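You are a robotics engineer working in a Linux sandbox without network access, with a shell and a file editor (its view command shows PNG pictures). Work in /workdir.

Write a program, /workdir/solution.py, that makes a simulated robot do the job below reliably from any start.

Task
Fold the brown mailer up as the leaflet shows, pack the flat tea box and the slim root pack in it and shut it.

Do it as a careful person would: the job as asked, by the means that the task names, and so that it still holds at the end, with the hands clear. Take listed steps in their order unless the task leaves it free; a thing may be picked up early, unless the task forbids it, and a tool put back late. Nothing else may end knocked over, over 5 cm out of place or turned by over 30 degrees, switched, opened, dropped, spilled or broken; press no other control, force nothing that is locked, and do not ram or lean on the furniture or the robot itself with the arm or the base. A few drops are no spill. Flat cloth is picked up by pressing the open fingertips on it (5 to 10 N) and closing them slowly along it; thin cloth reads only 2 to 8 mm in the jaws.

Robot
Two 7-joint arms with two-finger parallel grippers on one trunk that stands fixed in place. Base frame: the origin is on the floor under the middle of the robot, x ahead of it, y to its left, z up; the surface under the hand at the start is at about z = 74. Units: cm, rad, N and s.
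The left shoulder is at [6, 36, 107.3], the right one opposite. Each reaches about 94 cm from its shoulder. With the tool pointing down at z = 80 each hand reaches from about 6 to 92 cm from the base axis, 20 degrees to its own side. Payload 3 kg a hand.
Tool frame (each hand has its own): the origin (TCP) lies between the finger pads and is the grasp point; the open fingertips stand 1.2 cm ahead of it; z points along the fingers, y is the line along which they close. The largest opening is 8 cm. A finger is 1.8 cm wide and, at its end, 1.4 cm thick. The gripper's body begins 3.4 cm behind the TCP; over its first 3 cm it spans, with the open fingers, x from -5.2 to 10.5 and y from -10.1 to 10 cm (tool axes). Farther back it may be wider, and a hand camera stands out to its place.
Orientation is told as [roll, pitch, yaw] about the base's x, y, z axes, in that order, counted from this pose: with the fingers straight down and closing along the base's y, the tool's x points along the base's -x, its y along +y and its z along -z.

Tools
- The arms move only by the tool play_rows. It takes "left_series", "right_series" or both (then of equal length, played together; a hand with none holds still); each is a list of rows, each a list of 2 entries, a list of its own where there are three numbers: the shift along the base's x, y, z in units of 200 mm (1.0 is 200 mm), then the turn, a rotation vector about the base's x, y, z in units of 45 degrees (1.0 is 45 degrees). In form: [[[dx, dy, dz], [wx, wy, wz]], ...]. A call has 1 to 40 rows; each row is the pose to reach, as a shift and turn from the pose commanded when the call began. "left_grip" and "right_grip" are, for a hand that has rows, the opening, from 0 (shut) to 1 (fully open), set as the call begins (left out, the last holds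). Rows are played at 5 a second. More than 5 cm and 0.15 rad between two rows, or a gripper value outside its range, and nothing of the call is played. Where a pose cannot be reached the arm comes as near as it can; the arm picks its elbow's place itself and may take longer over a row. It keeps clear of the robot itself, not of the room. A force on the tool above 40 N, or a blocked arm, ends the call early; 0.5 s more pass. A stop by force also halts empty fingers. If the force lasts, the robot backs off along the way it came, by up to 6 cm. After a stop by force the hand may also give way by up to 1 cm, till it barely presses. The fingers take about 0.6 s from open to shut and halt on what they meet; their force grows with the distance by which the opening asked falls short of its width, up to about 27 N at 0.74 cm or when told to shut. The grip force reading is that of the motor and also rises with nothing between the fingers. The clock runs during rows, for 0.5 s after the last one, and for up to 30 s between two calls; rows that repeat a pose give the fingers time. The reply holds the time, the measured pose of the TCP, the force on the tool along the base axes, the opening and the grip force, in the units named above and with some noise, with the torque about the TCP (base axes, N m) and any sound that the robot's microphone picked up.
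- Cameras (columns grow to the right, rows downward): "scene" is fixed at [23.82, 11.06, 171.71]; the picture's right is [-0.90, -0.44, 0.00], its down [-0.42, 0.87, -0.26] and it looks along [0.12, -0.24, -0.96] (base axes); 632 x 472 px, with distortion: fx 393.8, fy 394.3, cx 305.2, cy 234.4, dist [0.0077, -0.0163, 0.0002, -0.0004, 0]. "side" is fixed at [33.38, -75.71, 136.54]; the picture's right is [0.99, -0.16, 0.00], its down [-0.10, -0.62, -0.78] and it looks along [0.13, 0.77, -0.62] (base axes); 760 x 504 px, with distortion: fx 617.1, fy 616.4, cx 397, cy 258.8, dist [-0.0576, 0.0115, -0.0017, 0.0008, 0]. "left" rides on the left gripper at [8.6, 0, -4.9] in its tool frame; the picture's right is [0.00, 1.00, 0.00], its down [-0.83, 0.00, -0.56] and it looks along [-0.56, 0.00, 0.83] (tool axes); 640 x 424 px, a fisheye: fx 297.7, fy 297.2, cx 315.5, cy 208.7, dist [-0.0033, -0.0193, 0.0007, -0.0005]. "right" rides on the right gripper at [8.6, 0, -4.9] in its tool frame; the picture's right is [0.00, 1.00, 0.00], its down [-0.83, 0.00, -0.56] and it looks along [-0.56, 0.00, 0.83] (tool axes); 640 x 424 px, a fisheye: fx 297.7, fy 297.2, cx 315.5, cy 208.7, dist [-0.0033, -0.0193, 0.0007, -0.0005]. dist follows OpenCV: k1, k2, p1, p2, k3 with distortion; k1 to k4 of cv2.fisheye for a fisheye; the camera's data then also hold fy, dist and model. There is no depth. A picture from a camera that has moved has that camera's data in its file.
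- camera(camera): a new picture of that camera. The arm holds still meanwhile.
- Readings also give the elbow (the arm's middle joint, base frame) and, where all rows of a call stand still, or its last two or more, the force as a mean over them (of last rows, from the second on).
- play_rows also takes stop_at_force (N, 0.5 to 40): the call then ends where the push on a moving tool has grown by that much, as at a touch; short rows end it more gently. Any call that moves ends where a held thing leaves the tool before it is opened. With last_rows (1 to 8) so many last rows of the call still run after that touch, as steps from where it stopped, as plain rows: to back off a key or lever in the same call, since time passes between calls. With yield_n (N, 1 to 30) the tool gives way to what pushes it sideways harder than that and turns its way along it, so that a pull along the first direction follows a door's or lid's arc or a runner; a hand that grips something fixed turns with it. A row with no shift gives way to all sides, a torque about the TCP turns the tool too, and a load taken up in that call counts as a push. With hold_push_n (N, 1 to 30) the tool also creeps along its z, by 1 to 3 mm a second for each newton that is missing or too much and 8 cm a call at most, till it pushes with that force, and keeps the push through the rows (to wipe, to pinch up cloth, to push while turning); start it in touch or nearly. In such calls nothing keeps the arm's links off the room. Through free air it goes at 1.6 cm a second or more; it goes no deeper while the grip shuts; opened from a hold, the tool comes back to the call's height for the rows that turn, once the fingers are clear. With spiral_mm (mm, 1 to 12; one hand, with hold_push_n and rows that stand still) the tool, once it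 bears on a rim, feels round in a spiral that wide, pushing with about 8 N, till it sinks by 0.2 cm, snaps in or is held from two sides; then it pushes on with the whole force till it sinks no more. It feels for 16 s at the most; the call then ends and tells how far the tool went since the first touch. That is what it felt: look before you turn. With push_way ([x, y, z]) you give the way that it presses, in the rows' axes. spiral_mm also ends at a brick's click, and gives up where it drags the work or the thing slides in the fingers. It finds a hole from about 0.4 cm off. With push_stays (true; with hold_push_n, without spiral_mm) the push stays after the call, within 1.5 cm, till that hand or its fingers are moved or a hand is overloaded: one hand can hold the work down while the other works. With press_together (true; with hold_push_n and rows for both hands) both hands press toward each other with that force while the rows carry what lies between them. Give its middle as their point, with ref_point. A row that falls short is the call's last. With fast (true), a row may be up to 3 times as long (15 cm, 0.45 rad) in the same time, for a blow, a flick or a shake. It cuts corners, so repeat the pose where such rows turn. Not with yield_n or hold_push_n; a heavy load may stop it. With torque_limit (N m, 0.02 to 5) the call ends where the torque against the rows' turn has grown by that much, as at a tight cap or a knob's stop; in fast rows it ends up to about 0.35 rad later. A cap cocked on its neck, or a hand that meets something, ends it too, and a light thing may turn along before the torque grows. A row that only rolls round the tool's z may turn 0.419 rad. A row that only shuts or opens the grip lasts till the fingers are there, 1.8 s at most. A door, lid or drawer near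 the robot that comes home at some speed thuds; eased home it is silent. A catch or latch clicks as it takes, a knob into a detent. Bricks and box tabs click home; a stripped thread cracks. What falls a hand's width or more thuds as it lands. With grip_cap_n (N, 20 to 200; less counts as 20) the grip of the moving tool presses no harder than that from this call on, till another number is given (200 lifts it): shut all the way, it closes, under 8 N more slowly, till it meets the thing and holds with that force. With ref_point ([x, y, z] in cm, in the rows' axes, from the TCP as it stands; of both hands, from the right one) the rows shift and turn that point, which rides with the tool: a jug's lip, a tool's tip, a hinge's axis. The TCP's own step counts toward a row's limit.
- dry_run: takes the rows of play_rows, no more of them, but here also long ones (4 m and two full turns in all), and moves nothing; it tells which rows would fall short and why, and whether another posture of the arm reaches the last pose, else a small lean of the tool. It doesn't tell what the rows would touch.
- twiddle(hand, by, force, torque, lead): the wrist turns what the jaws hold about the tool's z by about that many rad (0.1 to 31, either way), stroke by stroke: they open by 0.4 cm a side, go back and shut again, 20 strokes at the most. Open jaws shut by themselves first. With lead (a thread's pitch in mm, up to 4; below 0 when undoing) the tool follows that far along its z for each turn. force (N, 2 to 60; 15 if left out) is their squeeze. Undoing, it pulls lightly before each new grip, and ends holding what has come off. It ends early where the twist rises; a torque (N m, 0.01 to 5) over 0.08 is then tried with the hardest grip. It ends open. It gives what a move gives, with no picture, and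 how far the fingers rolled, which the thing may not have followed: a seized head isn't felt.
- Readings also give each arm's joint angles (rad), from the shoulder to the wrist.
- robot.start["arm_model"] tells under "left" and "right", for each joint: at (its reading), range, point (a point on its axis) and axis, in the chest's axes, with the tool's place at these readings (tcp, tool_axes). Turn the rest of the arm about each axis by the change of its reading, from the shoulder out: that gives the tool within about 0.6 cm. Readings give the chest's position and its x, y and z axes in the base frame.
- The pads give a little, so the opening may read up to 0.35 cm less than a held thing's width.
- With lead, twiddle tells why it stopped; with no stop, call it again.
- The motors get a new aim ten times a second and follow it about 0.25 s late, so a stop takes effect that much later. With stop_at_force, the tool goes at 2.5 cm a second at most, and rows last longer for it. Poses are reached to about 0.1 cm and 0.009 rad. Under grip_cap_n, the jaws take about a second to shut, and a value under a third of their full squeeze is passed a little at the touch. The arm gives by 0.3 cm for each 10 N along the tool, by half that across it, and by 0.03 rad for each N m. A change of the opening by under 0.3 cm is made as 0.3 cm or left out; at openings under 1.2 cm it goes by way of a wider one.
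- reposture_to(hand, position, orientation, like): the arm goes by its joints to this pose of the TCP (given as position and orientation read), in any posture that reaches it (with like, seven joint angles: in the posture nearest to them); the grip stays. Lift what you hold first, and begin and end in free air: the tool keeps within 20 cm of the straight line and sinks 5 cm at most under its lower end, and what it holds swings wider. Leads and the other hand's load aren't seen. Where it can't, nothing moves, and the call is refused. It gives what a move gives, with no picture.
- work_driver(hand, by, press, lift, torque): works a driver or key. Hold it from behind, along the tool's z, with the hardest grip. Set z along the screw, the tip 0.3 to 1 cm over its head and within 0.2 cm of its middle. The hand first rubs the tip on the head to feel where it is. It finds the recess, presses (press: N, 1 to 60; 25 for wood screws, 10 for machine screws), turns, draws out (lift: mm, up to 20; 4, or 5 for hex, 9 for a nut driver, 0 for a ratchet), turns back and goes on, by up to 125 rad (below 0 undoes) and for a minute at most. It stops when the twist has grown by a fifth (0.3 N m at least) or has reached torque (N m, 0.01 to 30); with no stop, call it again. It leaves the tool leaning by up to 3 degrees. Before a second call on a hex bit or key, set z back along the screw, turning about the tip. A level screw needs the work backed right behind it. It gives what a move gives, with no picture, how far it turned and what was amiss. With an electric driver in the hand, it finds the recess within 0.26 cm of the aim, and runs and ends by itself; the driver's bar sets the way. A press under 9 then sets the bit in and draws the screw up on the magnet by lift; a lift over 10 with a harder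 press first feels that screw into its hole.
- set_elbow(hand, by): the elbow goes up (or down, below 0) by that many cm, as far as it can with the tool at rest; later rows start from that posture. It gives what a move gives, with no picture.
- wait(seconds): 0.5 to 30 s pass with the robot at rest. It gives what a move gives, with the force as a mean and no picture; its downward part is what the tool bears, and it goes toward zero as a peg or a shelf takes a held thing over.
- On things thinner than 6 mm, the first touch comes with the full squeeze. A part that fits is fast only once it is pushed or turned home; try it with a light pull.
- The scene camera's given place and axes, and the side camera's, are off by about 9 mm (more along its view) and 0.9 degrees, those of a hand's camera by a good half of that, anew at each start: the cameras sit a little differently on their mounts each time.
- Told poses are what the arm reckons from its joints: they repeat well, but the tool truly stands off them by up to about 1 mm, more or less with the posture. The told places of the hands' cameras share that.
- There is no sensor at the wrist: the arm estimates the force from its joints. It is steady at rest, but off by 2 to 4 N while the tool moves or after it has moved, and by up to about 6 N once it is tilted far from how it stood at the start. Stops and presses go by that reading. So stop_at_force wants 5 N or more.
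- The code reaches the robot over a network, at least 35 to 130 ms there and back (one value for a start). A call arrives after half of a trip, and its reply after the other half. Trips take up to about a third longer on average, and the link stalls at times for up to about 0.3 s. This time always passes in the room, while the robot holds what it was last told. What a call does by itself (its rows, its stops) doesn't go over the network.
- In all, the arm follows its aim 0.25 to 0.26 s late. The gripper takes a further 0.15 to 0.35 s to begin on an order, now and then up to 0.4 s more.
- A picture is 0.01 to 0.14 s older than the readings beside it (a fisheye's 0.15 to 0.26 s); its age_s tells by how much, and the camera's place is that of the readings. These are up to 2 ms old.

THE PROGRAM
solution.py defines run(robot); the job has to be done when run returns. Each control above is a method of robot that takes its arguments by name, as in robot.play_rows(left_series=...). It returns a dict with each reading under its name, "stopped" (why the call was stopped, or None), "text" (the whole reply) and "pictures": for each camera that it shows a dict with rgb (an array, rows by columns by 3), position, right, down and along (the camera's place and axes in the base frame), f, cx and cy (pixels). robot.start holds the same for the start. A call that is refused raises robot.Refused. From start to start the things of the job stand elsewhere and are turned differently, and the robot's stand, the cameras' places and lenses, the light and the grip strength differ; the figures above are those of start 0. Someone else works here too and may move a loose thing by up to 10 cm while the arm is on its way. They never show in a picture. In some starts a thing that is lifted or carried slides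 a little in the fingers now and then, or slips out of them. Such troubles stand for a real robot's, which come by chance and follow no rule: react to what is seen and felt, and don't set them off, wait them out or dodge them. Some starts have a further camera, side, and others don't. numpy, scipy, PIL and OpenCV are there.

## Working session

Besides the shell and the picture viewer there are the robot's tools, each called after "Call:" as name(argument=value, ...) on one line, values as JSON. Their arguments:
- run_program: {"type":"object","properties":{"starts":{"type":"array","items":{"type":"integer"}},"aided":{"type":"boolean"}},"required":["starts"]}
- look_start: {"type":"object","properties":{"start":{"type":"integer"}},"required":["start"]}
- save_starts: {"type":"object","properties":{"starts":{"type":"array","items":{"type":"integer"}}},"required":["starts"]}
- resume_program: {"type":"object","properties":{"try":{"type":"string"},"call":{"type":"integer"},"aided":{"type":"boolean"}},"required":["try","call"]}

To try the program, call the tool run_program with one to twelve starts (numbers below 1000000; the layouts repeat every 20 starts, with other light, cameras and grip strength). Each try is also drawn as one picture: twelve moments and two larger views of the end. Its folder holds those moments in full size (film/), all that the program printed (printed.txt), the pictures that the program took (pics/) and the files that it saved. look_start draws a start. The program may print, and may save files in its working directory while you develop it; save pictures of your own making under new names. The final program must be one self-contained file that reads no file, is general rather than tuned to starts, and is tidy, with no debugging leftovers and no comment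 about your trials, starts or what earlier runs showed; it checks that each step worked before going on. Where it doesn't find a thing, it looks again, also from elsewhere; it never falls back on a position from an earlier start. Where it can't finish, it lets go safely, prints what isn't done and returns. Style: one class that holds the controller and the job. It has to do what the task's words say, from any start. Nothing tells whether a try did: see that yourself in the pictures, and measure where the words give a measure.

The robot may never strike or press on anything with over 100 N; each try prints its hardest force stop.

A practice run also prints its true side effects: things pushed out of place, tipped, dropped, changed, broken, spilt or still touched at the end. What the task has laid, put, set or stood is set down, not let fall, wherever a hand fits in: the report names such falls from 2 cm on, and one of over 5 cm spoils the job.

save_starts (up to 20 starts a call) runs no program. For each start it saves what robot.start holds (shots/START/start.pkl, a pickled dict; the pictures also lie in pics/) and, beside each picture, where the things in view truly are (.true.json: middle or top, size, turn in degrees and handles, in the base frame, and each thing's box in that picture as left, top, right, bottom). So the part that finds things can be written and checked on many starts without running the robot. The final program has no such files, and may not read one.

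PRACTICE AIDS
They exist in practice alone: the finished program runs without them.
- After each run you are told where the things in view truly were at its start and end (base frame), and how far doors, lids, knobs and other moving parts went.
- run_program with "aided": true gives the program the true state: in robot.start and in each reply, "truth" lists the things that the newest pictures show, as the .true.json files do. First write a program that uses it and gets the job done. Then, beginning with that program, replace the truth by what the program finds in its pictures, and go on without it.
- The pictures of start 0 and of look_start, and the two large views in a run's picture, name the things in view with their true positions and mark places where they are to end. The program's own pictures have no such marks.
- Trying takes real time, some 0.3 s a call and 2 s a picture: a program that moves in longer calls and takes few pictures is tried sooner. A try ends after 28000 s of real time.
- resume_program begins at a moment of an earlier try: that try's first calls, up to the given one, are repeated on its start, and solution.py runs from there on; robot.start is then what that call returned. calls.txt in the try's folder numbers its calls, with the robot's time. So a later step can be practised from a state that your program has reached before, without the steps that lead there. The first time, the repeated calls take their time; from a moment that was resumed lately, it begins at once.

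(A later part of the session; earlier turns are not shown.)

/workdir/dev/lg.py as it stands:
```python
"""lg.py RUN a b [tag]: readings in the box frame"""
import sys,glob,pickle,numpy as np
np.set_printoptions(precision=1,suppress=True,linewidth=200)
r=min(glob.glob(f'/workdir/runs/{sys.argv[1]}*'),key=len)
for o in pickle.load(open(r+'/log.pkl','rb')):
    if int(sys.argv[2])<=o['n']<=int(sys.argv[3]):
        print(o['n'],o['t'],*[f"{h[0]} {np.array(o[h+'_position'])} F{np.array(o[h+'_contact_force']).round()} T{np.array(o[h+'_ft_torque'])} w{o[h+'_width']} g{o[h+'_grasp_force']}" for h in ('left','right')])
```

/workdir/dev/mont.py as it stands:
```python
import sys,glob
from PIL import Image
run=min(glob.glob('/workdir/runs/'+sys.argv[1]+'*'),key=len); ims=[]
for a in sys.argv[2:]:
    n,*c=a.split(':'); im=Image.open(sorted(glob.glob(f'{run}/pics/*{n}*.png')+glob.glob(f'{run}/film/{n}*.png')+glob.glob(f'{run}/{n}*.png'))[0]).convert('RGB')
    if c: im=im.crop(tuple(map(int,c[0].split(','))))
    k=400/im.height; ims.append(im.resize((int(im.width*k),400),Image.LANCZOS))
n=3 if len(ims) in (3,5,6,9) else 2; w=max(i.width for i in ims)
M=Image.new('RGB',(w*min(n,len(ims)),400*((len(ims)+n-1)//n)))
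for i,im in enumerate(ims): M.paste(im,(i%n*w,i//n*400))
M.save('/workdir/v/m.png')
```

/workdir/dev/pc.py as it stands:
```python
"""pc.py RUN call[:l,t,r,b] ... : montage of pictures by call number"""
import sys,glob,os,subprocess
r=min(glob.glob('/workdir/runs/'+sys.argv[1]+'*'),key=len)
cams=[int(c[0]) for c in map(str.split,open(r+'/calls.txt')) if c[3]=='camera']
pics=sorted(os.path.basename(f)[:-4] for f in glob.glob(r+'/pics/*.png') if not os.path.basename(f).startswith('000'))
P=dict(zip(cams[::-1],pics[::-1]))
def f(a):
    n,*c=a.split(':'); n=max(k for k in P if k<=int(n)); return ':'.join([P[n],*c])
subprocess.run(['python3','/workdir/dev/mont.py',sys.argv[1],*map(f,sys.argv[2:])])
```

Call:
run_program(starts=[9,4,1,10,6,3], aided=true)

```text
start 9: the program ran to its end; ended at 872 s after 503 calls; force stops 1, the hardest at 66 N; side effects: none; picture: runs/079_start9/film.png
truly, at the start (base frame, cm): brown mailer middle [37.5, 3.2, 74.1], turned -119.0 degrees; flat tea box middle [33.0, -25.6, 74.8], turned 7.0 degrees; brown mailer inside top [37.8, 3.0, 74.3], turned -119.0 degrees; slim root pack middle [34.5, 26.5, 74.8], turned 161.0 degrees; muslin middle [45.7, -40.3, 75.8], its own corners [[54.7, -42.6, 74.5], [51.4, -35.5, 74.1], [38.4, -33.1, 74.1], [41.6, -49.7, 74.1]], 23% lying open; brown mailer tuck flap middle [56.6, -7.3, 74.1], turned to -0.0 degrees (shut 90.0, open 0.0); brown mailer left inner wall middle [45.6, 18.1, 74.1], turned to -0.0 degrees (shut 90.0, open 0.0); brown mailer right lid wing middle [46.3, -11.6, 74.1], turned to 0.0 degrees (shut 90.0, open 0.0); brown mailer left wall top middle [44.1, 15.4, 74.1], turned to -0.0 degrees (shut 90.0, open 0.0); brown mailer lid middle [50.5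, -3.9, 74.1], turned to -0.0 degrees (shut 90.0, open 0.0); brown mailer left outer wall middle [42.6, 12.6, 74.1], turned to -0.0 degrees (shut 90.0, open 0.0); folded yellow t-shirt middle [50.8, 59.3, 76.9], turned -95.0 degrees; brown mailer left back ear middle [48.5, 8.0, 74.1], turned to 0.0 degrees (shut 90.0, open 0.0); leaflet middle [78.5, 3.6, 87.3], turned -107.0 degrees; folded yellow t-shirt middle [52.6, 59.6, 74.9], turned -97.0 degrees; brown mailer left lid wing middle [54.7, 3.8, 74.1], turned to 0.0 degrees (shut 90.0, open 0.0)
truly, at the end (base frame, cm): brown mailer middle [45.6, 5.0, 74.1], turned -105.0 degrees; flat tea box middle [45.7, 4.5, 75.1], turned 74.0 degrees; brown mailer inside top [46.0, 4.9, 74.3], turned -105.0 degrees; slim root pack middle [47.0, 4.0, 76.8], turned 75.0 degrees; muslin middle [45.7, -40.3, 75.8], its own corners [[54.7, -42.6, 74.5], [51.4, -35.5, 74.1], [38.4, -33.1, 74.1], [41.6, -49.7, 74.1]], 23% lying open; folded yellow t-shirt middle [50.8, 59.3, 76.9], turned -95.0 degrees; folded yellow t-shirt middle [52.6, 59.6, 74.9], turned -97.0 degrees; steel platter middle [47.5, -61.6, 75.2], turned -96.0 degrees; brown mailer left lid wing middle [47.4, 11.3, 81.8], turned to 93.3 degrees (shut 90.0, open 0.0); brown mailer left wall top middle [47.5, 12.2, 79.9], turned to 89.4 degrees (shut 90.0, open 0.0); brown mailer left front ear middle [45.0, 12.9, 76.9], turned to 89.4 degrees (shut 90.0, open 0.0); basket middle [30.1, -59.8, 76.5], turned -96.0 degrees; brown mailer left outer wall middle [47.6, 12.6, 77.0], turned to 89.5 degrees (shut 90.0, open 0.0); brown mailer left inner wall middle [47.4, 11.9, 77.1], turned to 89.9 degrees (shut 90.0, open 0.0); brown mailer tuck flap middle [42.1,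 5.9, 87.6], turned to 24.8 degrees (shut 90.0, open 0.0); brown mailer left back ear middle [50.1, 11.6, 76.8], turned to 89.4 degrees (shut 90.0, open 0.0)
truly, parts that move: brown mailer tuck flap turns from 90 (shut) to 0 (open) degrees: -0 at the start, -0 to 127.7 on the way, 24.8 at the end; brown mailer left inner wall turns from 90 (shut) to 0 (open) degrees: -0 at the start, -0 to 109.2 on the way, 89.9 at the end; brown mailer right lid wing turns from 90 (shut) to 0 (open) degrees: 0 at the start, -1.1 to 160.6 on the way, 88.8 at the end; brown mailer left wall top turns from 90 (shut) to 0 (open) degrees: -0 at the start, -3 to 98.9 on the way, 89.4 at the end; brown mailer lid turns from 90 (shut) to 0 (open) degrees: -0 at the start, -124.4 to 88.9 on the way, 40.9 at the end; brown mailer left outer wall turns from 90 (shut) to 0 (open) degrees: -0 at the start, -0 to 90.4 on the way, 89.5 at the end; brown mailer left back ear turns from 90 (shut) to 0 (open) degrees: 0 at the start, -12 to 142.3 on the way, 89.4 at the end; brown mailer left lid wing turns from 90 (shut) to 0 (open) degrees: 0 at the start, 0 to 161.7 on the way, 93.3 at the end
lock the right wall: an arm was held up
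EXC ['rest_of_job:1159', 'see_through:1154', 'see_through:1077', 'attempt:1059', 'act:1152'] ValueError: no retry shut the lid

start 4: the program did not end by itself; ended at 20617 s after 27529 calls; force stops 1, the hardest at 40 N; side effects: parcel right inner is still touched; picture: runs/079_start4/film.png
truly, at the start (base frame, cm): brown mailer middle [44.4, -8.7, 74.2], turned -76.0 degrees; flat tea box middle [39.5, -33.8, 74.8], turned -168.0 degrees; brown mailer inside top [44.7, -8.6, 74.3], turned -76.0 degrees; slim root pack middle [44.6, 17.1, 74.8], turned 179.0 degrees; brown mailer right inner wall middle [48.4, -25.2, 74.2], turned to 0.0 degrees (shut 90.0, open 0.0); brown mailer right wall top middle [47.7, -22.2, 74.2], turned to 0.0 degrees (shut 90.0, open 0.0); brown mailer right outer wall middle [46.9, -19.1, 74.2], turned to -0.0 degrees (shut 90.0, open 0.0); brown mailer right front ear middle [39.5, -19.7, 74.2], turned to -0.0 degrees (shut 90.0, open 0.0); brown mailer right back ear middle [53.8, -16.2, 74.2], turned to -0.0 degrees (shut 90.0, open 0.0); muslin middle [46.4, -52.9, 75.8], its own corners [[55.4, -55.3, 74.5], [52.2, -48.2, 74.1], [39.3, -45.5, 74.1], [42.2, -62.2, 74.1]], 23% lying open; brown mailer left lid wing middle [56.7, 3.3, 74.2], turned to -0.0 degrees (shut 90.0, open 0.0); brown mailer right lid wing middle [60.8, -13.6, 74.2], turned to -0.0 degrees (shut 90.0, open 0.0); leaflet middle [75.1, -18.4, 87.3], turned -110.0 degrees; brown mailer front wall middle [37.1, -10.5, 74.2], turned to 0.0 degrees (shut 90.0, open 0.0); brown mailer tuck flap middle [65.5, -3.5, 74.2], turned to 0.0 degrees (shut 90.0, open 0.0); brown mailer back wall middle [51.7, -6.9, 74.2], turned to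 -0.0 degrees (shut 90.0, open 0.0)
truly, at the end (base frame, cm): brown mailer middle [40.4, -4.0, 76.2], turned -101.0 degrees; flat tea box middle [39.5, -33.8, 74.8], turned -168.0 degrees; brown mailer inside top [40.8, -4.1, 76.2], turned -101.0 degrees; slim root pack middle [44.6, 17.4, 74.8], turned 179.0 degrees; brown mailer right inner wall middle [39.6, -19.5, 80.9], turned to 8.4 degrees (shut 90.0, open 0.0); brown mailer right wall top middle [39.2, -17.0, 79.1], turned to 1.2 degrees (shut 90.0, open 0.0); brown mailer front wall middle [36.8, -3.3, 81.0], turned to 75.7 degrees (shut 90.0, open 0.0); brown mailer right outer wall middle [39.0, -14.2, 77.6], turned to 31.5 degrees (shut 90.0, open 0.0); brown mailer left front ear middle [38.7, 6.0, 80.9], turned to 0.0 degrees (shut 90.0, open 0.0); brown mailer right front ear middle [37.2, -11.3, 80.5], turned to 81.6 degrees (shut 90.0, open 0.0); brown mailer right back ear middle [43.6, -12.8, 77.5], turned to 75.9 degrees (shut 90.0, open 0.0); brown mailer left outer wall middle [42.5, 6.5, 76.2], turned to 0.2 degrees (shut 90.0, open 0.0); brown mailer back wall middle [46.6, -5.3, 76.1], turned to 67.8 degrees (shut 90.0, open 0.0); brown mailer left wall top middle [43.1, 9.6, 76.2], turned to 0.1 degrees (shut 90.0, open 0.0); brown mailer right lid wing middle [50.9, -15.0, 76.1], turned to -0.1 degrees (shut 90.0, open 0.0); brown mailer left back ear middle [48.3, 4.1, 76.0], turned to -0.0 degrees (shut 90.0, open 0.0)
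truly, parts that move: brown mailer right inner wall turns from 90 (shut) to 0 (open) degrees: 0 at the start, 0 to 24.2 on the way, 8.4 at the end; brown mailer right wall top turns from 90 (shut) to 0 (open) degrees: 0 at the start, 0 to 13.4 on the way, 1.2 at the end; brown mailer right outer wall turns from 90 (shut) to 0 (open) degrees: -0 at the start, -0 to 53.7 on the way, 31.5 at the end; brown mailer right front ear turns from 90 (shut) to 0 (open) degrees: -0 at the start, -8 to 151.2 on the way, 81.6 at the end; brown mailer right back ear turns from 90 (shut) to 0 (open) degrees: -0 at the start, -10.7 to 141.7 on the way, 75.9 at the end; brown mailer left lid wing turns from 90 (shut) to 0 (open) degrees: -0 at the start, -0 to -0 on the way, 0 at the end; brown mailer right lid wing turns from 90 (shut) to 0 (open) degrees: -0 at the start, -0.1 to -0 on the way, -0.1 at the end; brown mailer front wall turns from 90 (shut) to 0 (open) degrees: 0 at the start, 0 to 138.6 on the way, 75.7 at the end
lock the right wall: an arm was held up

start 1: the program ran to its end; ended at 851 s after 483 calls; force stops 0; side effects: none; picture: runs/079_start1/film.png
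truly, at the start (base frame, cm): brown mailer middle [54.1, -4.2, 74.1], turned -86.0 degrees; flat tea box middle [42.6, -28.9, 74.8], turned 18.0 degrees; brown mailer inside top [54.5, -4.2, 74.3], turned -86.0 degrees; slim root pack middle [42.1, 28.0, 74.8], turned 52.0 degrees; brown mailer left inner wall middle [52.9, 12.7, 74.1], turned to -0.0 degrees (shut 90.0, open 0.0); brown mailer right inner wall middle [55.3, -21.2, 74.1], turned to -0.0 degrees (shut 90.0, open 0.0); brown mailer right wall top middle [55.1, -18.1, 74.1], turned to -0.0 degrees (shut 90.0, open 0.0); brown mailer left wall top middle [53.1, 9.6, 74.1], turned to -0.0 degrees (shut 90.0, open 0.0); muslin middle [64.6, -37.4, 75.8], its own corners [[73.9, -37.7, 74.5], [69.1, -31.5, 74.1], [55.9, -31.9, 74.1], [62.6, -47.5, 74.1]], 23% lying open; brown mailer right outer wall middle [54.8, -14.9, 74.1], turned to -0.0 degrees (shut 90.0, open 0.0); brown mailer right back ear middle [62.1, -13.2, 74.1], turned to 0.0 degrees (shut 90.0, open 0.0); brown mailer left outer wall middle [53.3, 6.4, 74.1], turned to -0.0 degrees (shut 90.0, open 0.0); brown mailer left front ear middle [46.1, 4.7, 74.1], turned to -0.0 degrees (shut 90.0, open 0.0); brown mailer right front ear middle [47.4, -14.2, 74.1], turned to -0.0 degrees (shut 90.0, open 0.0); brown mailer left back ear middle [60.7, 5.7, 74.1], turned to 0.0 degrees (shut 90.0, open 0.0); brown mailer right lid wing middle [69.5, -11.9, 74.1], turned to 0.0 degrees (shut 90.0, open 0.0)
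truly, at the end (base frame, cm): brown mailer middle [50.1, -1.0, 74.1], turned -72.0 degrees; flat tea box middle [50.1, -0.9, 75.1], turned 106.0 degrees; brown mailer inside top [50.5, -0.9, 74.3], turned -72.0 degrees; slim root pack middle [51.1, -0.8, 76.8], turned 108.0 degrees; muslin middle [64.6, -37.4, 75.8], its own corners [[73.9, -37.7, 74.5], [69.1, -31.5, 74.1], [55.9, -31.9, 74.1], [62.6, -47.5, 74.1]], 23% lying open; folded yellow t-shirt middle [47.9, 60.9, 76.9], turned -82.0 degrees; basket middle [53.6, -59.8, 76.5], turned -83.0 degrees; folded yellow t-shirt middle [49.5, 61.6, 74.9], turned -85.0 degrees; brown mailer right lid wing middle [52.3, -7.4, 81.8], turned to 88.8 degrees (shut 90.0, open 0.0); brown mailer right wall top middle [52.5, -8.2, 79.9], turned to 81.1 degrees (shut 90.0, open 0.0); brown mailer right front ear middle [50.0, -9.0, 76.8], turned to 89.4 degrees (shut 90.0, open 0.0); steel platter middle [71.0, -57.8, 75.2], turned -83.0 degrees; brown mailer left lid wing middle [48.2, 5.3, 81.8], turned to 93.0 degrees (shut 90.0, open 0.0); brown mailer left wall top middle [47.8, 6.1, 79.9], turned to 89.3 degrees (shut 90.0, open 0.0); brown mailer right outer wall middle [52.6, -8.5, 77.0], turned to 89.6 degrees (shut 90.0, open 0.0); brown mailer tuck flap middle [46.6, -2.2, 87.5], turned to 22.6 degrees (shut 90.0, open 0.0)
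truly, parts that move: brown mailer left inner wall turns from 90 (shut) to 0 (open) degrees: -0 at the start, -0 to 111.5 on the way, 90 at the end; brown mailer right inner wall turns from 90 (shut) to 0 (open) degrees: -0 at the start, -0 to 110.8 on the way, 98.1 at the end; brown mailer right wall top turns from 90 (shut) to 0 (open) degrees: -0 at the start, -2.3 to 98.6 on the way, 81.1 at the end; brown mailer left wall top turns from 90 (shut) to 0 (open) degrees: -0 at the start, -3.9 to 99.1 on the way, 89.3 at the end; brown mailer right outer wall turns from 90 (shut) to 0 (open) degrees: -0 at the start, -0 to 90.4 on the way, 89.6 at the end; brown mailer right back ear turns from 90 (shut) to 0 (open) degrees: 0 at the start, -9.6 to 138.6 on the way, 89.4 at the end; brown mailer left outer wall turns from 90 (shut) to 0 (open) degrees: -0 at the start, -0 to 90.5 on the way, 89.5 at the end; brown mailer left front ear turns from 90 (shut) to 0 (open) degrees: -0 at the start, -5.5 to 156.9 on the way, 89.4 at the end
EXC ['rest_of_job:1159', 'see_through:1154', 'see_through:1077', 'attempt:1059', 'act:1152'] ValueError: no retry shut the lid

start 10: the program ran to its end; ended at 531 s after 291 calls; force stops 0; side effects: none; picture: runs/079_start10/film.png
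truly, at the start (base frame, cm): brown mailer middle [48.9, 7.7, 74.1], turned -25.0 degrees; flat tea box middle [41.9, -16.8, 74.8], turned -17.0 degrees; brown mailer inside top [49.0, 8.1, 74.3], turned -25.0 degrees; slim root pack middle [53.0, 40.1, 74.8], turned 59.0 degrees; brown mailer left lid wing middle [47.3, 24.9, 74.1], turned to 0.0 degrees (shut 90.0, open 0.0); brown mailer tuck flap middle [58.2, 27.4, 74.1], turned to -0.0 degrees (shut 90.0, open 0.0); brown mailer lid middle [55.2, 21.2, 74.1], turned to -0.0 degrees (shut 90.0, open 0.0); brown mailer left back ear middle [43.4, 18.5, 74.1], turned to 0.0 degrees (shut 90.0, open 0.0); brown mailer back wall middle [52.1, 14.5, 74.1], turned to -0.0 degrees (shut 90.0, open 0.0); brown mailer right lid wing middle [63.1, 17.4, 74.1], turned to 0.0 degrees (shut 90.0, open 0.0); brown mailer left outer wall middle [39.2, 12.3, 74.1], turned to -0.0 degrees (shut 90.0, open 0.0); brown mailer left wall top middle [36.3, 13.7, 74.1], turned to -0.0 degrees (shut 90.0, open 0.0); muslin middle [58.0, -30.7, 75.8], its own corners [[67.2, -32.1, 74.5], [63.2, -25.4, 74.1], [50.1, -24.1, 74.1], [54.8, -40.4, 74.1]], 23% lying open; brown mailer left inner wall middle [33.5, 15.0, 74.1], turned to -0.0 degrees (shut 90.0, open 0.0); brown mailer right back ear middle [60.6, 10.3, 74.1], turned to 0.0 degrees (shut 90.0, open 0.0); brown mailer right front ear middle [54.3, -3.0, 74.1], turned to -0.0 degrees (shut 90.0, open 0.0)
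truly, at the end (base frame, cm): brown mailer middle [45.1, 9.0, 74.1], turned -90.0 degrees; flat tea box middle [41.9, -16.8, 74.8], turned -17.0 degrees; brown mailer inside top [45.5, 9.0, 74.3], turned -90.0 degrees; slim root pack middle [53.0, 40.1, 74.8], turned 59.0 degrees; basket middle [44.2, -51.5, 76.5], turned -91.0 degrees; muslin middle [58.0, -30.7, 75.8], its own corners [[67.2, -32.1, 74.5], [63.2, -25.4, 74.1], [50.1, -24.1, 74.1], [54.8, -40.4, 74.1]], 23% lying open; brown mailer left lid wing middle [54.1, 17.7, 81.0], turned to 0.0 degrees (shut 90.0, open 0.0); brown mailer left wall top middle [45.1, 16.5, 79.9], turned to 90.5 degrees (shut 90.0, open 0.0); steel platter middle [61.7, -51.7, 75.2], turned -91.0 degrees; brown mailer left outer wall middle [45.1, 16.9, 77.0], turned to 89.5 degrees (shut 90.0, open 0.0); brown mailer left back ear middle [47.8, 16.5, 76.9], turned to 89.4 degrees (shut 90.0, open 0.0); brown mailer left inner wall middle [45.1, 16.2, 77.1], turned to 88.8 degrees (shut 90.0, open 0.0); brown mailer left front ear middle [42.4, 16.5, 76.9], turned to 89.4 degrees (shut 90.0, open 0.0); brown mailer tuck flap middle [58.6, 9.0, 84.7], turned to 70.4 degrees (shut 90.0, open 0.0); brown mailer lid middle [54.1, 9.0, 81.0], turned to -73.9 degrees (shut 90.0, open 0.0); folded yellow t-shirt middle [54.0, 69.0, 76.9], turned -89.0 degrees
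truly, parts that move: brown mailer left lid wing turns from 90 (shut) to 0 (open) degrees: 0 at the start, 0 to 0 on the way, 0 at the end; brown mailer tuck flap turns from 90 (shut) to 0 (open) degrees: -0 at the start, -0 to 126.9 on the way, 70.4 at the end; brown mailer lid turns from 90 (shut) to 0 (open) degrees: -0 at the start, -123.3 to -0 on the way, -73.9 at the end; brown mailer left back ear turns from 90 (shut) to 0 (open) degrees: 0 at the start, -8.8 to 140.5 on the way, 89.4 at the end; brown mailer back wall turns from 90 (shut) to 0 (open) degrees: -0 at the start, -7 to 139 on the way, 89.3 at the end; brown mailer right lid wing turns from 90 (shut) to 0 (open) degrees: 0 at the start, -1.5 to 0 on the way, -1.5 at the end; brown mailer left outer wall turns from 90 (shut) to 0 (open) degrees: -0 at the start, -0 to 90.4 on the way, 89.5 at the end; brown mailer left wall top turns from 90 (shut) to 0 (open) degrees: -0 at the start, -2.5 to 97.8 on the way, 90.5 at the end
pack the tea box: it has been moved
pack the tea box: it has been moved
pack the tea box: it has been moved
pack the tea box: it has been moved
pack the tea box: it has been moved
FAILED pack the tea box

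start 6: the program ran to its end; ended at 450 s after 232 calls; force stops 2, the hardest at 40 N; side effects: none; picture: runs/079_start6/film.png
truly, at the start (base frame, cm): brown mailer middle [39.9, 6.3, 74.1], turned -73.0 degrees; flat tea box middle [41.6, -23.1, 74.8], turned 170.0 degrees; brown mailer inside top [40.3, 6.4, 74.3], turned -73.0 degrees; slim root pack middle [31.0, 31.3, 74.8], turned -119.0 degrees; brown mailer right inner wall middle [44.9, -9.9, 74.1], turned to -0.0 degrees (shut 90.0, open 0.0); brown mailer right wall top middle [44.0, -7.0, 74.1], turned to -0.0 degrees (shut 90.0, open 0.0); brown mailer right back ear middle [49.7, -0.6, 74.1], turned to 0.0 degrees (shut 90.0, open 0.0); brown mailer right lid wing middle [56.6, 2.3, 74.1], turned to 0.0 degrees (shut 90.0, open 0.0); leaflet middle [76.1, 2.5, 87.3], turned -77.0 degrees; brown mailer right outer wall middle [43.0, -3.9, 74.1], turned to -0.0 degrees (shut 90.0, open 0.0); brown mailer right front ear middle [35.7, -5.0, 74.1], turned to -0.0 degrees (shut 90.0, open 0.0); muslin middle [50.6, -37.8, 75.8], its own corners [[59.9, -38.8, 74.5], [55.6, -32.3, 74.1], [42.4, -31.6, 74.1], [47.7, -47.6, 74.1]], 23% lying open; brown mailer back wall middle [47.1, 8.5, 74.1], turned to -0.0 degrees (shut 90.0, open 0.0); brown mailer lid middle [54.1, 10.7, 74.1], turned to -0.0 degrees (shut 90.0, open 0.0); brown mailer tuck flap middle [60.7, 12.7, 74.1], turned to -0.0 degrees (shut 90.0, open 0.0); brown mailer left lid wing middle [51.4, 19.0, 74.1], turned to 0.0 degrees (shut 90.0, open 0.0)
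truly, at the end (base frame, cm): brown mailer middle [38.6, 4.4, 74.1], turned -87.0 degrees; flat tea box middle [41.6, -23.1, 74.8], turned 170.0 degrees; brown mailer inside top [39.0, 4.4, 74.3], turned -87.0 degrees; slim root pack middle [31.0, 31.3, 74.8], turned -119.0 degrees; muslin middle [50.6, -37.8, 75.8], its own corners [[59.9, -38.8, 74.5], [55.6, -32.3, 74.1], [42.4, -31.6, 74.1], [47.7, -47.6, 74.1]], 23% lying open; folded yellow t-shirt middle [42.6, 61.6, 76.9], turned -87.0 degrees; steel platter middle [55.1, -58.7, 75.2], turned -88.0 degrees; basket middle [37.7, -59.2, 76.5], turned -88.0 degrees; brown mailer left wall top middle [38.0, 15.6, 79.0], turned to 53.2 degrees (shut 90.0, open 0.0); brown mailer left lid wing middle [49.2, 13.7, 79.3], turned to 0.0 degrees (shut 90.0, open 0.0); folded yellow t-shirt middle [44.3, 62.2, 74.9], turned -90.0 degrees; brown mailer left inner wall middle [38.1, 12.8, 79.8], turned to 63.9 degrees (shut 90.0, open 0.0); brown mailer left back ear middle [41.9, 12.4, 77.4], turned to 80.3 degrees (shut 90.0, open 0.0); brown mailer left outer wall middle [38.1, 14.0, 76.4], turned to 51.9 degrees (shut 90.0, open 0.0); brown mailer left front ear middle [35.0, 11.8, 77.2], turned to 87.1 degrees (shut 90.0, open 0.0); brown mailer right inner wall middle [39.4, -12.6, 74.4], turned to 1.1 degrees (shut 90.0, open 0.0)
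truly, parts that move: brown mailer right inner wall turns from 90 (shut) to 0 (open) degrees: -0 at the start, -0 to 2.7 on the way, 1.1 at the end; brown mailer right wall top turns from 90 (shut) to 0 (open) degrees: -0 at the start, -0 to 3.2 on the way, 1.1 at the end; brown mailer right back ear turns from 90 (shut) to 0 (open) degrees: 0 at the start, -12.4 to 0 on the way, -0.8 at the end; brown mailer right lid wing turns from 90 (shut) to 0 (open) degrees: 0 at the start, 0 to 0 on the way, 0 at the end; brown mailer right outer wall turns from 90 (shut) to 0 (open) degrees: -0 at the start, -0 to 2.9 on the way, 0.7 at the end; brown mailer right front ear turns from 90 (shut) to 0 (open) degrees: -0 at the start, -9.8 to -0 on the way, -0.7 at the end; brown mailer back wall turns from 90 (shut) to 0 (open) degrees: -0 at the start, -7.3 to 140.7 on the way, 70.2 at the end; brown mailer lid turns from 90 (shut) to 0 (open) degrees: -0 at the start, -124.1 to -0 on the way, -73.1 at the end
lock the left wall: an arm was held up
lock the left wall: an arm was held up
EXC ['rest_of_job:1159', 'see_through:1154', 'see_through:1077', 'attempt:1059', 'act:1152'] ValueError: no retry lock the left wall

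start 3: the program ran to its end; ended at 749 s after 397 calls; force stops 0; side effects: none; picture: runs/079_start3/film.png
truly, at the start (base frame, cm): brown mailer middle [49.5, 6.9, 74.1], turned -18.0 degrees; flat tea box middle [47.6, -12.0, 74.8], turned -146.0 degrees; brown mailer inside top [49.7, 7.3, 74.3], turned -18.0 degrees; slim root pack middle [39.8, 36.9, 74.8], turned 113.0 degrees; muslin middle [61.8, -27.7, 75.8], its own corners [[71.1, -28.2, 74.5], [66.5, -22.0, 74.1], [53.3, -22.0, 74.1], [59.5, -37.7, 74.1]], 23% lying open; brown mailer right front ear middle [56.2, -3.1, 74.1], turned to -0.0 degrees (shut 90.0, open 0.0); brown mailer left lid wing middle [45.9, 23.7, 74.1], turned to 0.0 degrees (shut 90.0, open 0.0); brown mailer tuck flap middle [56.4, 27.6, 74.1], turned to -0.0 degrees (shut 90.0, open 0.0); brown mailer front wall middle [47.2, -0.2, 74.1], turned to 0.0 degrees (shut 90.0, open 0.0); brown mailer lid middle [54.2, 21.0, 74.1], turned to -0.0 degrees (shut 90.0, open 0.0); brown mailer right wall top middle [62.7, 2.5, 74.1], turned to -0.0 degrees (shut 90.0, open 0.0); brown mailer right outer wall middle [59.7, 3.5, 74.1], turned to -0.0 degrees (shut 90.0, open 0.0); brown mailer right inner wall middle [65.7, 1.5, 74.1], turned to -0.0 degrees (shut 90.0, open 0.0); brown mailer left back ear middle [42.9, 16.8, 74.1], turned to 0.0 degrees (shut 90.0, open 0.0); brown mailer back wall middle [51.9, 14.0, 74.1], turned to -0.0 degrees (shut 90.0, open 0.0); brown mailer right lid wing middle [62.5, 18.2, 74.1], turned to 0.0 degrees (shut 90.0, open 0.0)
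truly, at the end (base frame, cm): brown mailer middle [42.5, 10.4, 74.1], turned -82.0 degrees; flat tea box middle [42.6, 11.4, 75.1], turned -82.0 degrees; brown mailer inside top [42.9, 10.5, 74.3], turned -82.0 degrees; slim root pack middle [44.6, 10.1, 76.8], turned 96.0 degrees; basket middle [50.1, -49.8, 76.5], turned -85.0 degrees; brown mailer left wall top middle [41.5, 17.9, 79.9], turned to 90.5 degrees (shut 90.0, open 0.0); muslin middle [61.8, -27.7, 75.8], its own corners [[71.1, -28.2, 74.5], [66.5, -22.0, 74.1], [53.3, -22.0, 74.1], [59.5, -37.7, 74.1]], 23% lying open; brown mailer left back ear middle [44.1, 18.2, 76.8], turned to 89.4 degrees (shut 90.0, open 0.0); brown mailer left outer wall middle [41.5, 18.2, 77.0], turned to 89.5 degrees (shut 90.0, open 0.0); brown mailer left lid wing middle [41.8, 17.0, 77.6], turned to 92.1 degrees (shut 90.0, open 0.0); brown mailer left inner wall middle [41.6, 17.5, 77.1], turned to 88.8 degrees (shut 90.0, open 0.0); brown mailer left front ear middle [38.9, 17.5, 76.9], turned to 89.4 degrees (shut 90.0, open 0.0); steel platter middle [67.5, -48.3, 75.2], turned -85.0 degrees; brown mailer lid middle [42.6, 10.4, 79.6], turned to 91.5 degrees (shut 90.0, open 0.0); brown mailer back wall middle [47.1, 11.0, 77.0], turned to 91.2 degrees (shut 90.0, open 0.0); folded yellow t-shirt middle [48.1, 71.1, 76.9], turned -84.0 degrees
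truly, parts that move: brown mailer right front ear turns from 90 (shut) to 0 (open) degrees: -0 at the start, -8.4 to 152.1 on the way, 89.4 at the end; brown mailer left lid wing turns from 90 (shut) to 0 (open) degrees: 0 at the start, 0 to 161.7 on the way, 92.1 at the end; brown mailer tuck flap turns from 90 (shut) to 0 (open) degrees: -0 at the start, -0 to 126.9 on the way, 88.1 at the end; brown mailer front wall turns from 90 (shut) to 0 (open) degrees: 0 at the start, 0 to 138.8 on the way, 89.2 at the end; brown mailer lid turns from 90 (shut) to 0 (open) degrees: -0 at the start, -123.5 to 91.5 on the way, 91.5 at the end; brown mailer right wall top turns from 90 (shut) to 0 (open) degrees: -0 at the start, -3.3 to 99.1 on the way, 88.1 at the end; brown mailer right outer wall turns from 90 (shut) to 0 (open) degrees: -0 at the start, -0 to 90.5 on the way, 89.5 at the end; brown mailer right inner wall turns from 90 (shut) to 0 (open) degrees: -0 at the start, -0 to 108.4 on the way, 91.2 at the end
ALL DONE
```

```bash
cd /workdir; dev/nt 079_start4 'KEEP 2' 30 | cut -c1-150; ls runs/079_start4; echo; dev/nt 079_start6 'KEEP 2' 60| cut -c1-130; echo;  dev/nt 079_start9 'held up' 0; grep -B8 -A3 'held up' runs/079_start9/notes.txt | cut -c1-130
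```

```text
KEEP 2 95 195.8
101 measured 2 0.001 89 70 -69 72 f87 b71
104 ear Rfe151
106 rest Rfe85
109 ear b73 Rbe142
111 rest b68 Rbe80
114 tipped tilt14 f79 Lo3 Lp4 Li3
118 hem tilt1 f86 Lo1 Lp1 Li1 Ro15 Rp13 Ri24
 >> 119 252.8 ['right hand out of reach, approached as far as the arm can: row 9 (row 9: joint 6, 7 at its end (1 is at the shoulder); short by 0.8 cm
 >> 120 253.5 ['right hand out of reach, approached as far as the arm can: row 1 (row 1: joint 6, 7 at its end (1 is at the shoulder); short by 0.6 cm
 >> 121 254.3 ['right hand out of reach, approached as far as the arm can: row 1 (row 1: joint 6, 7 at its end (1 is at the shoulder); short by 0.6 cm
 >> 122 255.0 ['right hand out of reach, approached as far as the arm can: row 1 (row 1: joint 6, 7 at its end (1 is at the shoulder); short by 0.6 cm
 >> 123 255.9 ['right hand out of reach, approached as far as the arm can: row 1 (row 1: joint 6, 7 at its end (1 is at the shoulder); short by 0.6 cm
 >> 124 256.6 ['right hand out of reach, approached as far as the arm can: row 1 (row 1: joint 6, 7 at its end (1 is at the shoulder); short by 0.6 cm
 >> 125 257.4 ['right hand out of reach, approached as far as the arm can: row 1 (row 1: joint 6, 7 at its end (1 is at the shoulder); short by 0.6 cm
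 >> 126 258.1 ['right hand out of reach, approached as far as the arm can: row 1 (row 1: joint 6, 7 at its end (1 is at the shoulder); short by 0.6 cm
 >> 127 258.9 ['right hand out of reach, approached as far as the arm can: row 1 (row 1: joint 6, 7 at its end (1 is at the shoulder); short by 0.6 cm
 >> 128 259.6 ['right hand out of reach, approached as far as the arm can: row 1 (row 1: joint 6, 7 at its end (1 is at the shoulder); short by 0.6 cm
 >> 129 260.7 ['right hand out of reach, approached as far as the arm can: row 1 (row 1: joint 6, 7 at its end (1 is at the shoulder); short by 0.5 cm
lock the right wall: an arm was held up
130 trouble Ro54 Rp6 Ri13
 >> 134 267.5 ['right hand out of reach, approached as far as the arm can: row 1 (row 1: joint 6, 7 at its end (1 is at the shoulder); short by 1.0 cm
 >> 135 268.2 ['right hand out of reach, approached as far as the arm can: row 1 (row 1: joint 6, 7 at its end (1 is at the shoulder); short by 1.0 cm
 >> 136 269.0 ['right hand out of reach, approached as far as the arm can: row 1 (row 1: joint 6, 7 at its end (1 is at the shoulder); short by 1.0 cm
 >> 137 269.7 ['right hand out of reach, approached as far as the arm can: row 1 (row 1: joint 6, 7 at its end (1 is at the shoulder); short by 1.0 cm
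 >> 138 270.5 ['right hand out of reach, approached as far as the arm can: row 1 (row 1: joint 6, 7 at its end (1 is at the shoulder); short by 1.0 cm
 >> 139 271.2 ['right hand out of reach, approached as far as the arm can: row 1 (row 1: joint 6, 7 at its end (1 is at the shoulder); short by 1.0 cm
 >> 140 271.9 ['right hand out of reach, approached as far as the arm can: row 1 (row 1: joint 6, 7 at its end (1 is at the shoulder); short by 1.0 cm
 >> 141 272.7 ['right hand out of reach, approached as far as the arm can: row 1 (row 1: joint 6, 7 at its end (1 is at the shoulder); short by 1.0 cm
 >> 142 273.4 ['right hand out of reach, approached as far as the arm can: row 1 (row 1: joint 6, 7 at its end (1 is at the shoulder); short by 1.0 cm
 >> 143 274.2 ['right hand out of reach, approached as far as the arm can: row 1 (row 1: joint 6, 7 at its end (1 is at the shoulder); short by 1.0 cm
calls.txt
film
film.png
keep_0.pkl
keep_1.pkl
keep_2.pkl
notes.txt
pics
printed.txt
solution.py

KEEP 2 95 204.3
101 measured 2 0.003 88 69 -69 72 f88 b71
104 ear Lfe154
106 rest Lfe87
109 ear b73 Lbe140
111 rest b68 Lbe80
114 tipped tilt14 f79 Ro3 Rp3 Ri3
118 hem tilt1 f87 Lo15 Lp14 Li24 Ro1 Rp1
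120 up tilt2 Lfe90 Lbe90 Lo90 Lp-3 Li-0 Fr(1,2,6)
125 rest tilt1 Lfe87 Lbe80 Lo48 Lp1 Li8 Ri1
129 drag b90 l-70 Lbe93
137 span b87 l-75 Lbe82 Fr(1,-2,15)
140 over Lfe90 Lbe90 Lo90 Lp67 Li18 Fr(1,-1,14)
142 down Lp99 Li38 Fr(1,-1,14)
144 2.2 1.9 2.27 77.49 Li59 Fl(5,-1,9) Fr(1,-1,13)
146 1.5 1.9 1.75 77.54 Lp82 Li84 Fl(4,-1,8) Fr(1,-1,13)
 >> 147 309.8 ['stopped in row 3 (right hand): the force on the tool passed its limit at 40 N (the readings are from after the sto
lock the left wall: an arm was held up
148 trouble Lp71 Li109
158 measured 2 0.006 88 86 -74 72 83 83 86 88 90
164 over f89 b78 Li107
166 down
168 2.2 1.9 2.17 77.14 Lo89 Li93
170 1.5 1.9 1.5 77.11 Lp74 Li99
172 0 2 0.93 77.17 Lp68 Li112
174 0.8 2 0.93 77.17
176 0.8 0.75 0.95 76.73 Lp71 Li109 Fl(-2,-4,24)
178 2 1.6 2.05 76.79 Lp69 Li102
180 2 0.6 2.05 76.69 Lp75 Li95 Fl(-3,-6,25)
192 measured 2 0.004 79 75 -74 72 83 81 53 78 89 f80 b75 Lfe87 Lbe80 Lo52 Lp52 Li63
198 measured 2 0.004 88 72 -72 71 tilt1 f88 b73
202 drag e(-0.08,-0.74,5.0) f90 l-73 Lbe101 Lo59 Lp59 Li59 Fl(-2,4,14) Fr(3,-7,-1)
210 span e(-0.08,-0.74,5.0) f92 b71 Lbe80 Lo51 Lp55 Fr(-1,-2,15)
213 over e(-0.08,-0.74,5.0) Lbe83 Lo74 Fr(-0,-1,15)
215 down e(-0.08,-0.74,4.0) Lfe90 Lbe90 Lo90 Lp65 Li75 Fr(-1,-2,16)
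217 2.2 1.9 2.25 77.15 e(0.02,-0.74,4.0) Lp73 Li90 Fr(0,-2,16)
 >> 218 429.3 ['stopped in row 4 (left hand): the held thing left the tool
220 1.5 1.9 1.4 77.12 e(0.02,-0.74,4.0) Lp71 Li104 Fr(4,-4,16)
 >> 221 431.0 ['stopped in row 2 (right hand): the force on the tool passed its limit at 40 N (the readings are from after the sto
lock the left wall: an arm was held up
222 trouble e(0.01,-1.04,1.0) Lp69 Li111
232 measured 2 0.003 79 70 -72 72 83 80 53 71 88 f80 Lfe87 Lbe80 Lo52 Lp53 Li64
EXC ['rest_of_job:1159', 'see_through:1154', 'see_through:1077', 'attempt:1059', 'act:1152'] ValueError: no retry lock the left wa

lock the right wall: an arm was held up
179 ear e(-0.09,0.14,0.7) b89 Rbe159
181 rest e(0.02,0.05,-0.3) Rbe90
184 tipped e(-0.39,0.11,-0.3) tilt16
188 hem e(-0.18,0.03,-0.3) tilt8 Ro-6 Rp10 Ri41 Fl(13,3,1) Fr(-11,-2,2)
190 up e(-0.89,0.07,-0.3) tilt4 b82 Rfe88 Ro78 Rp-2 Ri9
195 rest e(-0.79,0.08,-0.3) tilt4 b89 Rfe85 Ro34 Rp1 Ri18
198 over e(-1.81,0.28,2.7) tilt3 Rfe113 Rbe114 Ro91 Rp50 Fl(-21,-3,-5) Fr(26,5,5)
  >> 199 401.1 ['stopped in row 5 (right hand): the force on the tool passed its limit at 66 N (the readings are from after the st
lock the right wall: an arm was held up
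200 trouble e(-2.52,0.31,1.7) tilt1 Rfe95 Rbe96 Rp54 Fr(5,-1,4)
210 measured 2 0.067 89 88 -74 72 82 83 29 10 8 e(-0.08,0.06,-0.4) Rfe85 Rbe90 Ro49 Rp35
216 over e(-0.08,0.06,0.6) l-74 Rfe90 Ro90 Rp65 Ri26
```

```bash
cd /workdir
dev/nt 079_start10 'KEEP 4' 8 | cut -c1-130; echo; dev/nt 079_start1 'KEEP 8' 24 | cut -c1-130; echo; dev/nt 079_start9 'KEEP 8' 20 | cut -c1-130; echo; dev/nt 079_start3 'KEEP 8' 20 | cut -c1-130
```

```text
KEEP 4 226 423.7
228 tea box 0.73 43.0 -16.75 165
229 tea box 0.87 42.0 -16.75 165
231 tea box 0.67 43.25 -17.25 162
pack the tea box: it has been moved
232 trouble
239 measured 2 0.004 90 88 -72 71
241 tea box 0.74 43.0 -16.75 165
242 tea box 0.88 42.0 -16.75 165

KEEP 8 331 655.4
338 flip l43 Lw105 Fl(-1,-1,15)
341 rest l9 Lw94 Fl(-1,-0,16)
349 measured 2 0.009 90 91 7 69 l8
KEEP 9 349 692.9
356 56 e(0.09,0.69,0.9) l37 tea(0.1,0.8,1.1,-0,t0) roo(0.9,2.2,2.8,5,t0) Fl(-2,-0,11)
359 50 e(0.09,0.69,0.9) b92 l43 t83 Fl(-1,-0,11)
362 46 e(0.09,0.69,0.9) l47 t94 Fl(-2,-1,10)
365 42 e(0.09,0.69,0.9) l52 t100 Fl(-2,-0,10)
368 33 e(0.19,0.68,0.9) l57 t102 Fl(-2,-0,10) Fr(0,-0,9)
371 24 e(0.19,0.68,0.9) l67 t92 Rw88 Fl(-2,-1,10) Fr(-1,-2,6)
374 15 e(0.19,0.68,0.9) l76 t76 roo(0.6,2.4,2.8,5,t0) Fl(-2,-2,11)
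377 7 e(0.19,0.68,0.9) l82 t70 Fl(-2,-2,11)
380 -1.5 e(0.19,0.68,0.9) f91 l85 t54 Fl(-2,-1,10) Fr(2,-5,14)
384 pressed e(0.34,1.37,4.9) l89 t1 tea(0.3,1.5,1.1,4,t0) roo(0.6,3.0,2.8,8,t0) Fl(-1,-0,11) Fr(3,-3,21)
393 measured 2 0.041 93 91 27 66 l39 t26 tea(0.0,0.1,1.1,-2,t0) roo(0.5,1.5,2.8,2,t0)
400 56 l48 t31 Fl(-1,-1,10)
403 50 l58 t33 Fl(-2,-1,6)
406 46 l64
409 42 e(0.39,0.48,1.4) l69 tea(0.3,0.5,1.1,-1,t0) roo(0.6,1.9,2.8,3,t0)
412 33 e(0.51,0.56,2.4) b90 l76
415 24 e(0.51,0.56,2.4) l82
418 15 e(0.51,0.56,2.4)
421 7 e(0.52,0.66,2.4) b92 l83
424 -1.5 e(0.52,0.66,2.4) l87 t28 Fr(2,-2,11)

KEEP 8 350 681.9
357 flip l42 Fr(1,-2,12)
360 rest l9 Fr(2,-2,11)
369 measured 2 0.009 91 90 8 73
KEEP 9 369 717.7
376 56 l34 t75 tea(-0.2,0.7,1.1,-0,t0) roo(0.5,2.3,2.8,-0,t0) Fr(2,-1,6)
379 50 l41 t89
382 46 l45 t99
385 42 e(-0.36,0.55,-1.4) l50 t104
388 33 e(-0.46,0.54,-1.4) l57 roo(0.2,2.6,2.8,-2,t0) Fl(1,1,6)
391 24 e(-0.49,0.84,-1.4) b93 l67 t91 Rw92 tea(-0.4,1.1,1.1,-2,t0)
394 15 e(-0.48,0.74,-1.4) l74 t75 Rw89
397 7 e(-0.59,0.83,-1.4) l81 t73
400 -1.5 e(-0.50,0.94,-1.4) f91 l85 t54 roo(0.1,2.9,2.8,-2,t0) Fl(-2,0,13)
404 pressed e(-0.57,1.63,-2.4) t31 tea(-0.4,2.0,1.1,-3,t0) roo(0.2,3.5,2.8,-2,t0) Fl(-3,-2,22)
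413 measured 2 0.051 92 90 18 72 b91 l37 t56 tea(0.1,0.5,1.1,-1,t0) roo(0.6,2.0,2.8,-0,t0)
420 56 l40 t64 tea(-0.2,0.5,1.1,-1,t0)
423 50 e(-0.49,0.38,-1.1) l47 t80
426 46 e(-0.56,0.87,-3.1) l52 t82 tea(-0.3,1.2,1.1,-4,t0) roo(0.3,2.7,2.8,-3,t0)
429 42 e(-0.62,1.27,-4.1) l56 tea(-0.4,1.6,1.1,-5,t0) roo(0.4,3.0,2.8,-4,t0)
432 33 e(-0.65,1.47,-5.1) l64 t76

KEEP 8 335 662.1
342 flip l42 Fr(-3,-1,8)
345 rest b91 l9 Fr(-3,-1,8)
353 measured 2 0.007 91 90 10 70
KEEP 9 353 698.2
360 56 l34 t79 tea(-1.2,0.4,1.1,1,t0) roo(0.5,2.2,2.8,-1,t0) Fr(-3,-1,11)
363 50 l41 t92 Fr(-3,-1,11)
366 46 l45 t102 Fr(-3,-1,10)
369 42 l49 t111 Fr(-3,-1,10)
372 33 l58 t114 Fr(-3,-1,10)
375 24 l67 t104 Rw90 Fr(-3,-1,10)
378 15 l76 t100 Fr(-3,-1,10)
381 7 l84 t95 Fr(-3,-1,10)
384 -1.5 l92 t88 Fr(-3,-2,9)
388 pressed b93 Fl(-4,-5,7) Fr(-2,-2,9)
397 measured 2 0.008 90 90 86 88 b91
KEEP 10 397 748.8
ALL DONE
```

```bash
cd /workdir && grep -E "^(338|341|349|356) " runs/079_start1/notes.txt; python3 dev/lg.py 079_start1 332 354 | sed 's/ T\[[^]]*\]//g; s/ g[0-9.]*//g'; grep -E "^(369|376|379|382) " runs/079_start9/notes.txt; python3 dev/pc.py 079_start1 355 356:150,100,420,330 369 370 ; 
```

```text
338 flip e(0.01,-0.04,-0.9) l43 Lw105 Fl(-1,-1,15)
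341 rest e(0.01,-0.04,-0.9) l9 Lw94 Fl(-1,-0,16)
349 measured 2 0.009 90 91 7 69 e(-0.06,-0.00,-0.1) l8
356 56 e(0.09,0.69,0.9) l37 tea(0.1,0.8,1.1,-0,t0) roo(0.9,2.2,2.8,5,t0) Fl(-2,-0,11)
332 660.2 l [44.2  8.  82.4] F[-1. -1.  2.] w4.0 r [ 47. -40. 101.] F[ 0. -1.  1.] w8.0
333 662.1 l [44.2  8.  81.4] F[-1.  1. 18.] w3.98 r [ 47. -40. 101.] F[ 0. -1.  1.] w8.0
334 666.7 l [44.2  8.  81.4] F[ 1.  1. 15.] w3.98 r [62.6 -1.7 79.8] F[-0. -1.  0.] w0.0
335 675.4 l [44.1  8.  81.4] F[-1.  0. 15.] w3.97 r [46.6 -3.  86.2] F[ 3. -0.  2.] w0.0
336 677.0 l [44.1  8.  81.4] F[-1.  1. 15.] w3.97 r [46.6 -3.  86.2] F[ 3. -0.  2.] w0.0
339 680.4 l [44.2  8.  81.4] F[-0.  1. 16.] w3.98 r [52.3 -2.5 93.8] F[ 0. -0.  1.] w0.0
342 681.5 l [44.2  8.  82.9] F[-1.  0.  2.] w4.0 r [52.3 -2.5 93.8] F[ 0. -0.  1.] w0.0
343 685.3 l [44.2  8.  82.9] F[-0.  0.  2.] w4.0 r [ 47. -40. 101.] F[ 2. -0. -0.] w0.0
344 688.3 l [44.1  8.  82.9] F[-0. -0.  2.] w4.0 r [ 47.  -40.1 101. ] F[ 1. -0.  0.] w8.0
345 691.5 l [ 46.9  40.  101. ] F[-2.  0.  1.] w4.0 r [ 47. -40. 101.] F[ 1. -0.  0.] w8.0
346 692.9 l [ 47.   39.9 101.1] F[-2. -0.  1.] w8.0 r [ 47.  -39.9 101. ] F[1. 0. 1.] w8.0
350 697.8 l [44.2  7.9 82.5] F[-0. -0.  1.] w4.0 r [ 47.  -39.9 101. ] F[0. 0. 1.] w8.0
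351 699.9 l [44.3  7.9 81.3] F[ 1.  1. 13.] w4.0 r [ 47.  -39.9 101. ] F[0. 0. 1.] w8.0
352 703.9 l [44.3  8.  81.2] F[-1.  1. 11.] w4.0 r [49.9 -2.4 91.8] F[ 1. -1. -0.] w5.5
353 705.9 l [44.3  7.9 81.2] F[-1.  1. 11.] w4.0 r [46.4 -2.1 88.2] F[0. 0. 0.] w5.5
354 708.0 l [44.3  7.9 81.2] F[-0.  2. 11.] w4.0 r [45.  -2.2 87.2] F[ 1. -0.  2.] w4.3
369 measured 2 0.009 91 90 8 73 e(-0.01,0.08,-0.4)
376 56 e(-0.14,0.37,-0.4) l34 t75 tea(-0.2,0.7,1.1,-0,t0) roo(0.5,2.3,2.8,-0,t0) Fr(2,-1,6)
379 50 e(-0.24,0.36,-0.4) l41 t89
382 46 e(-0.24,0.36,-0.4) l45 t99
```

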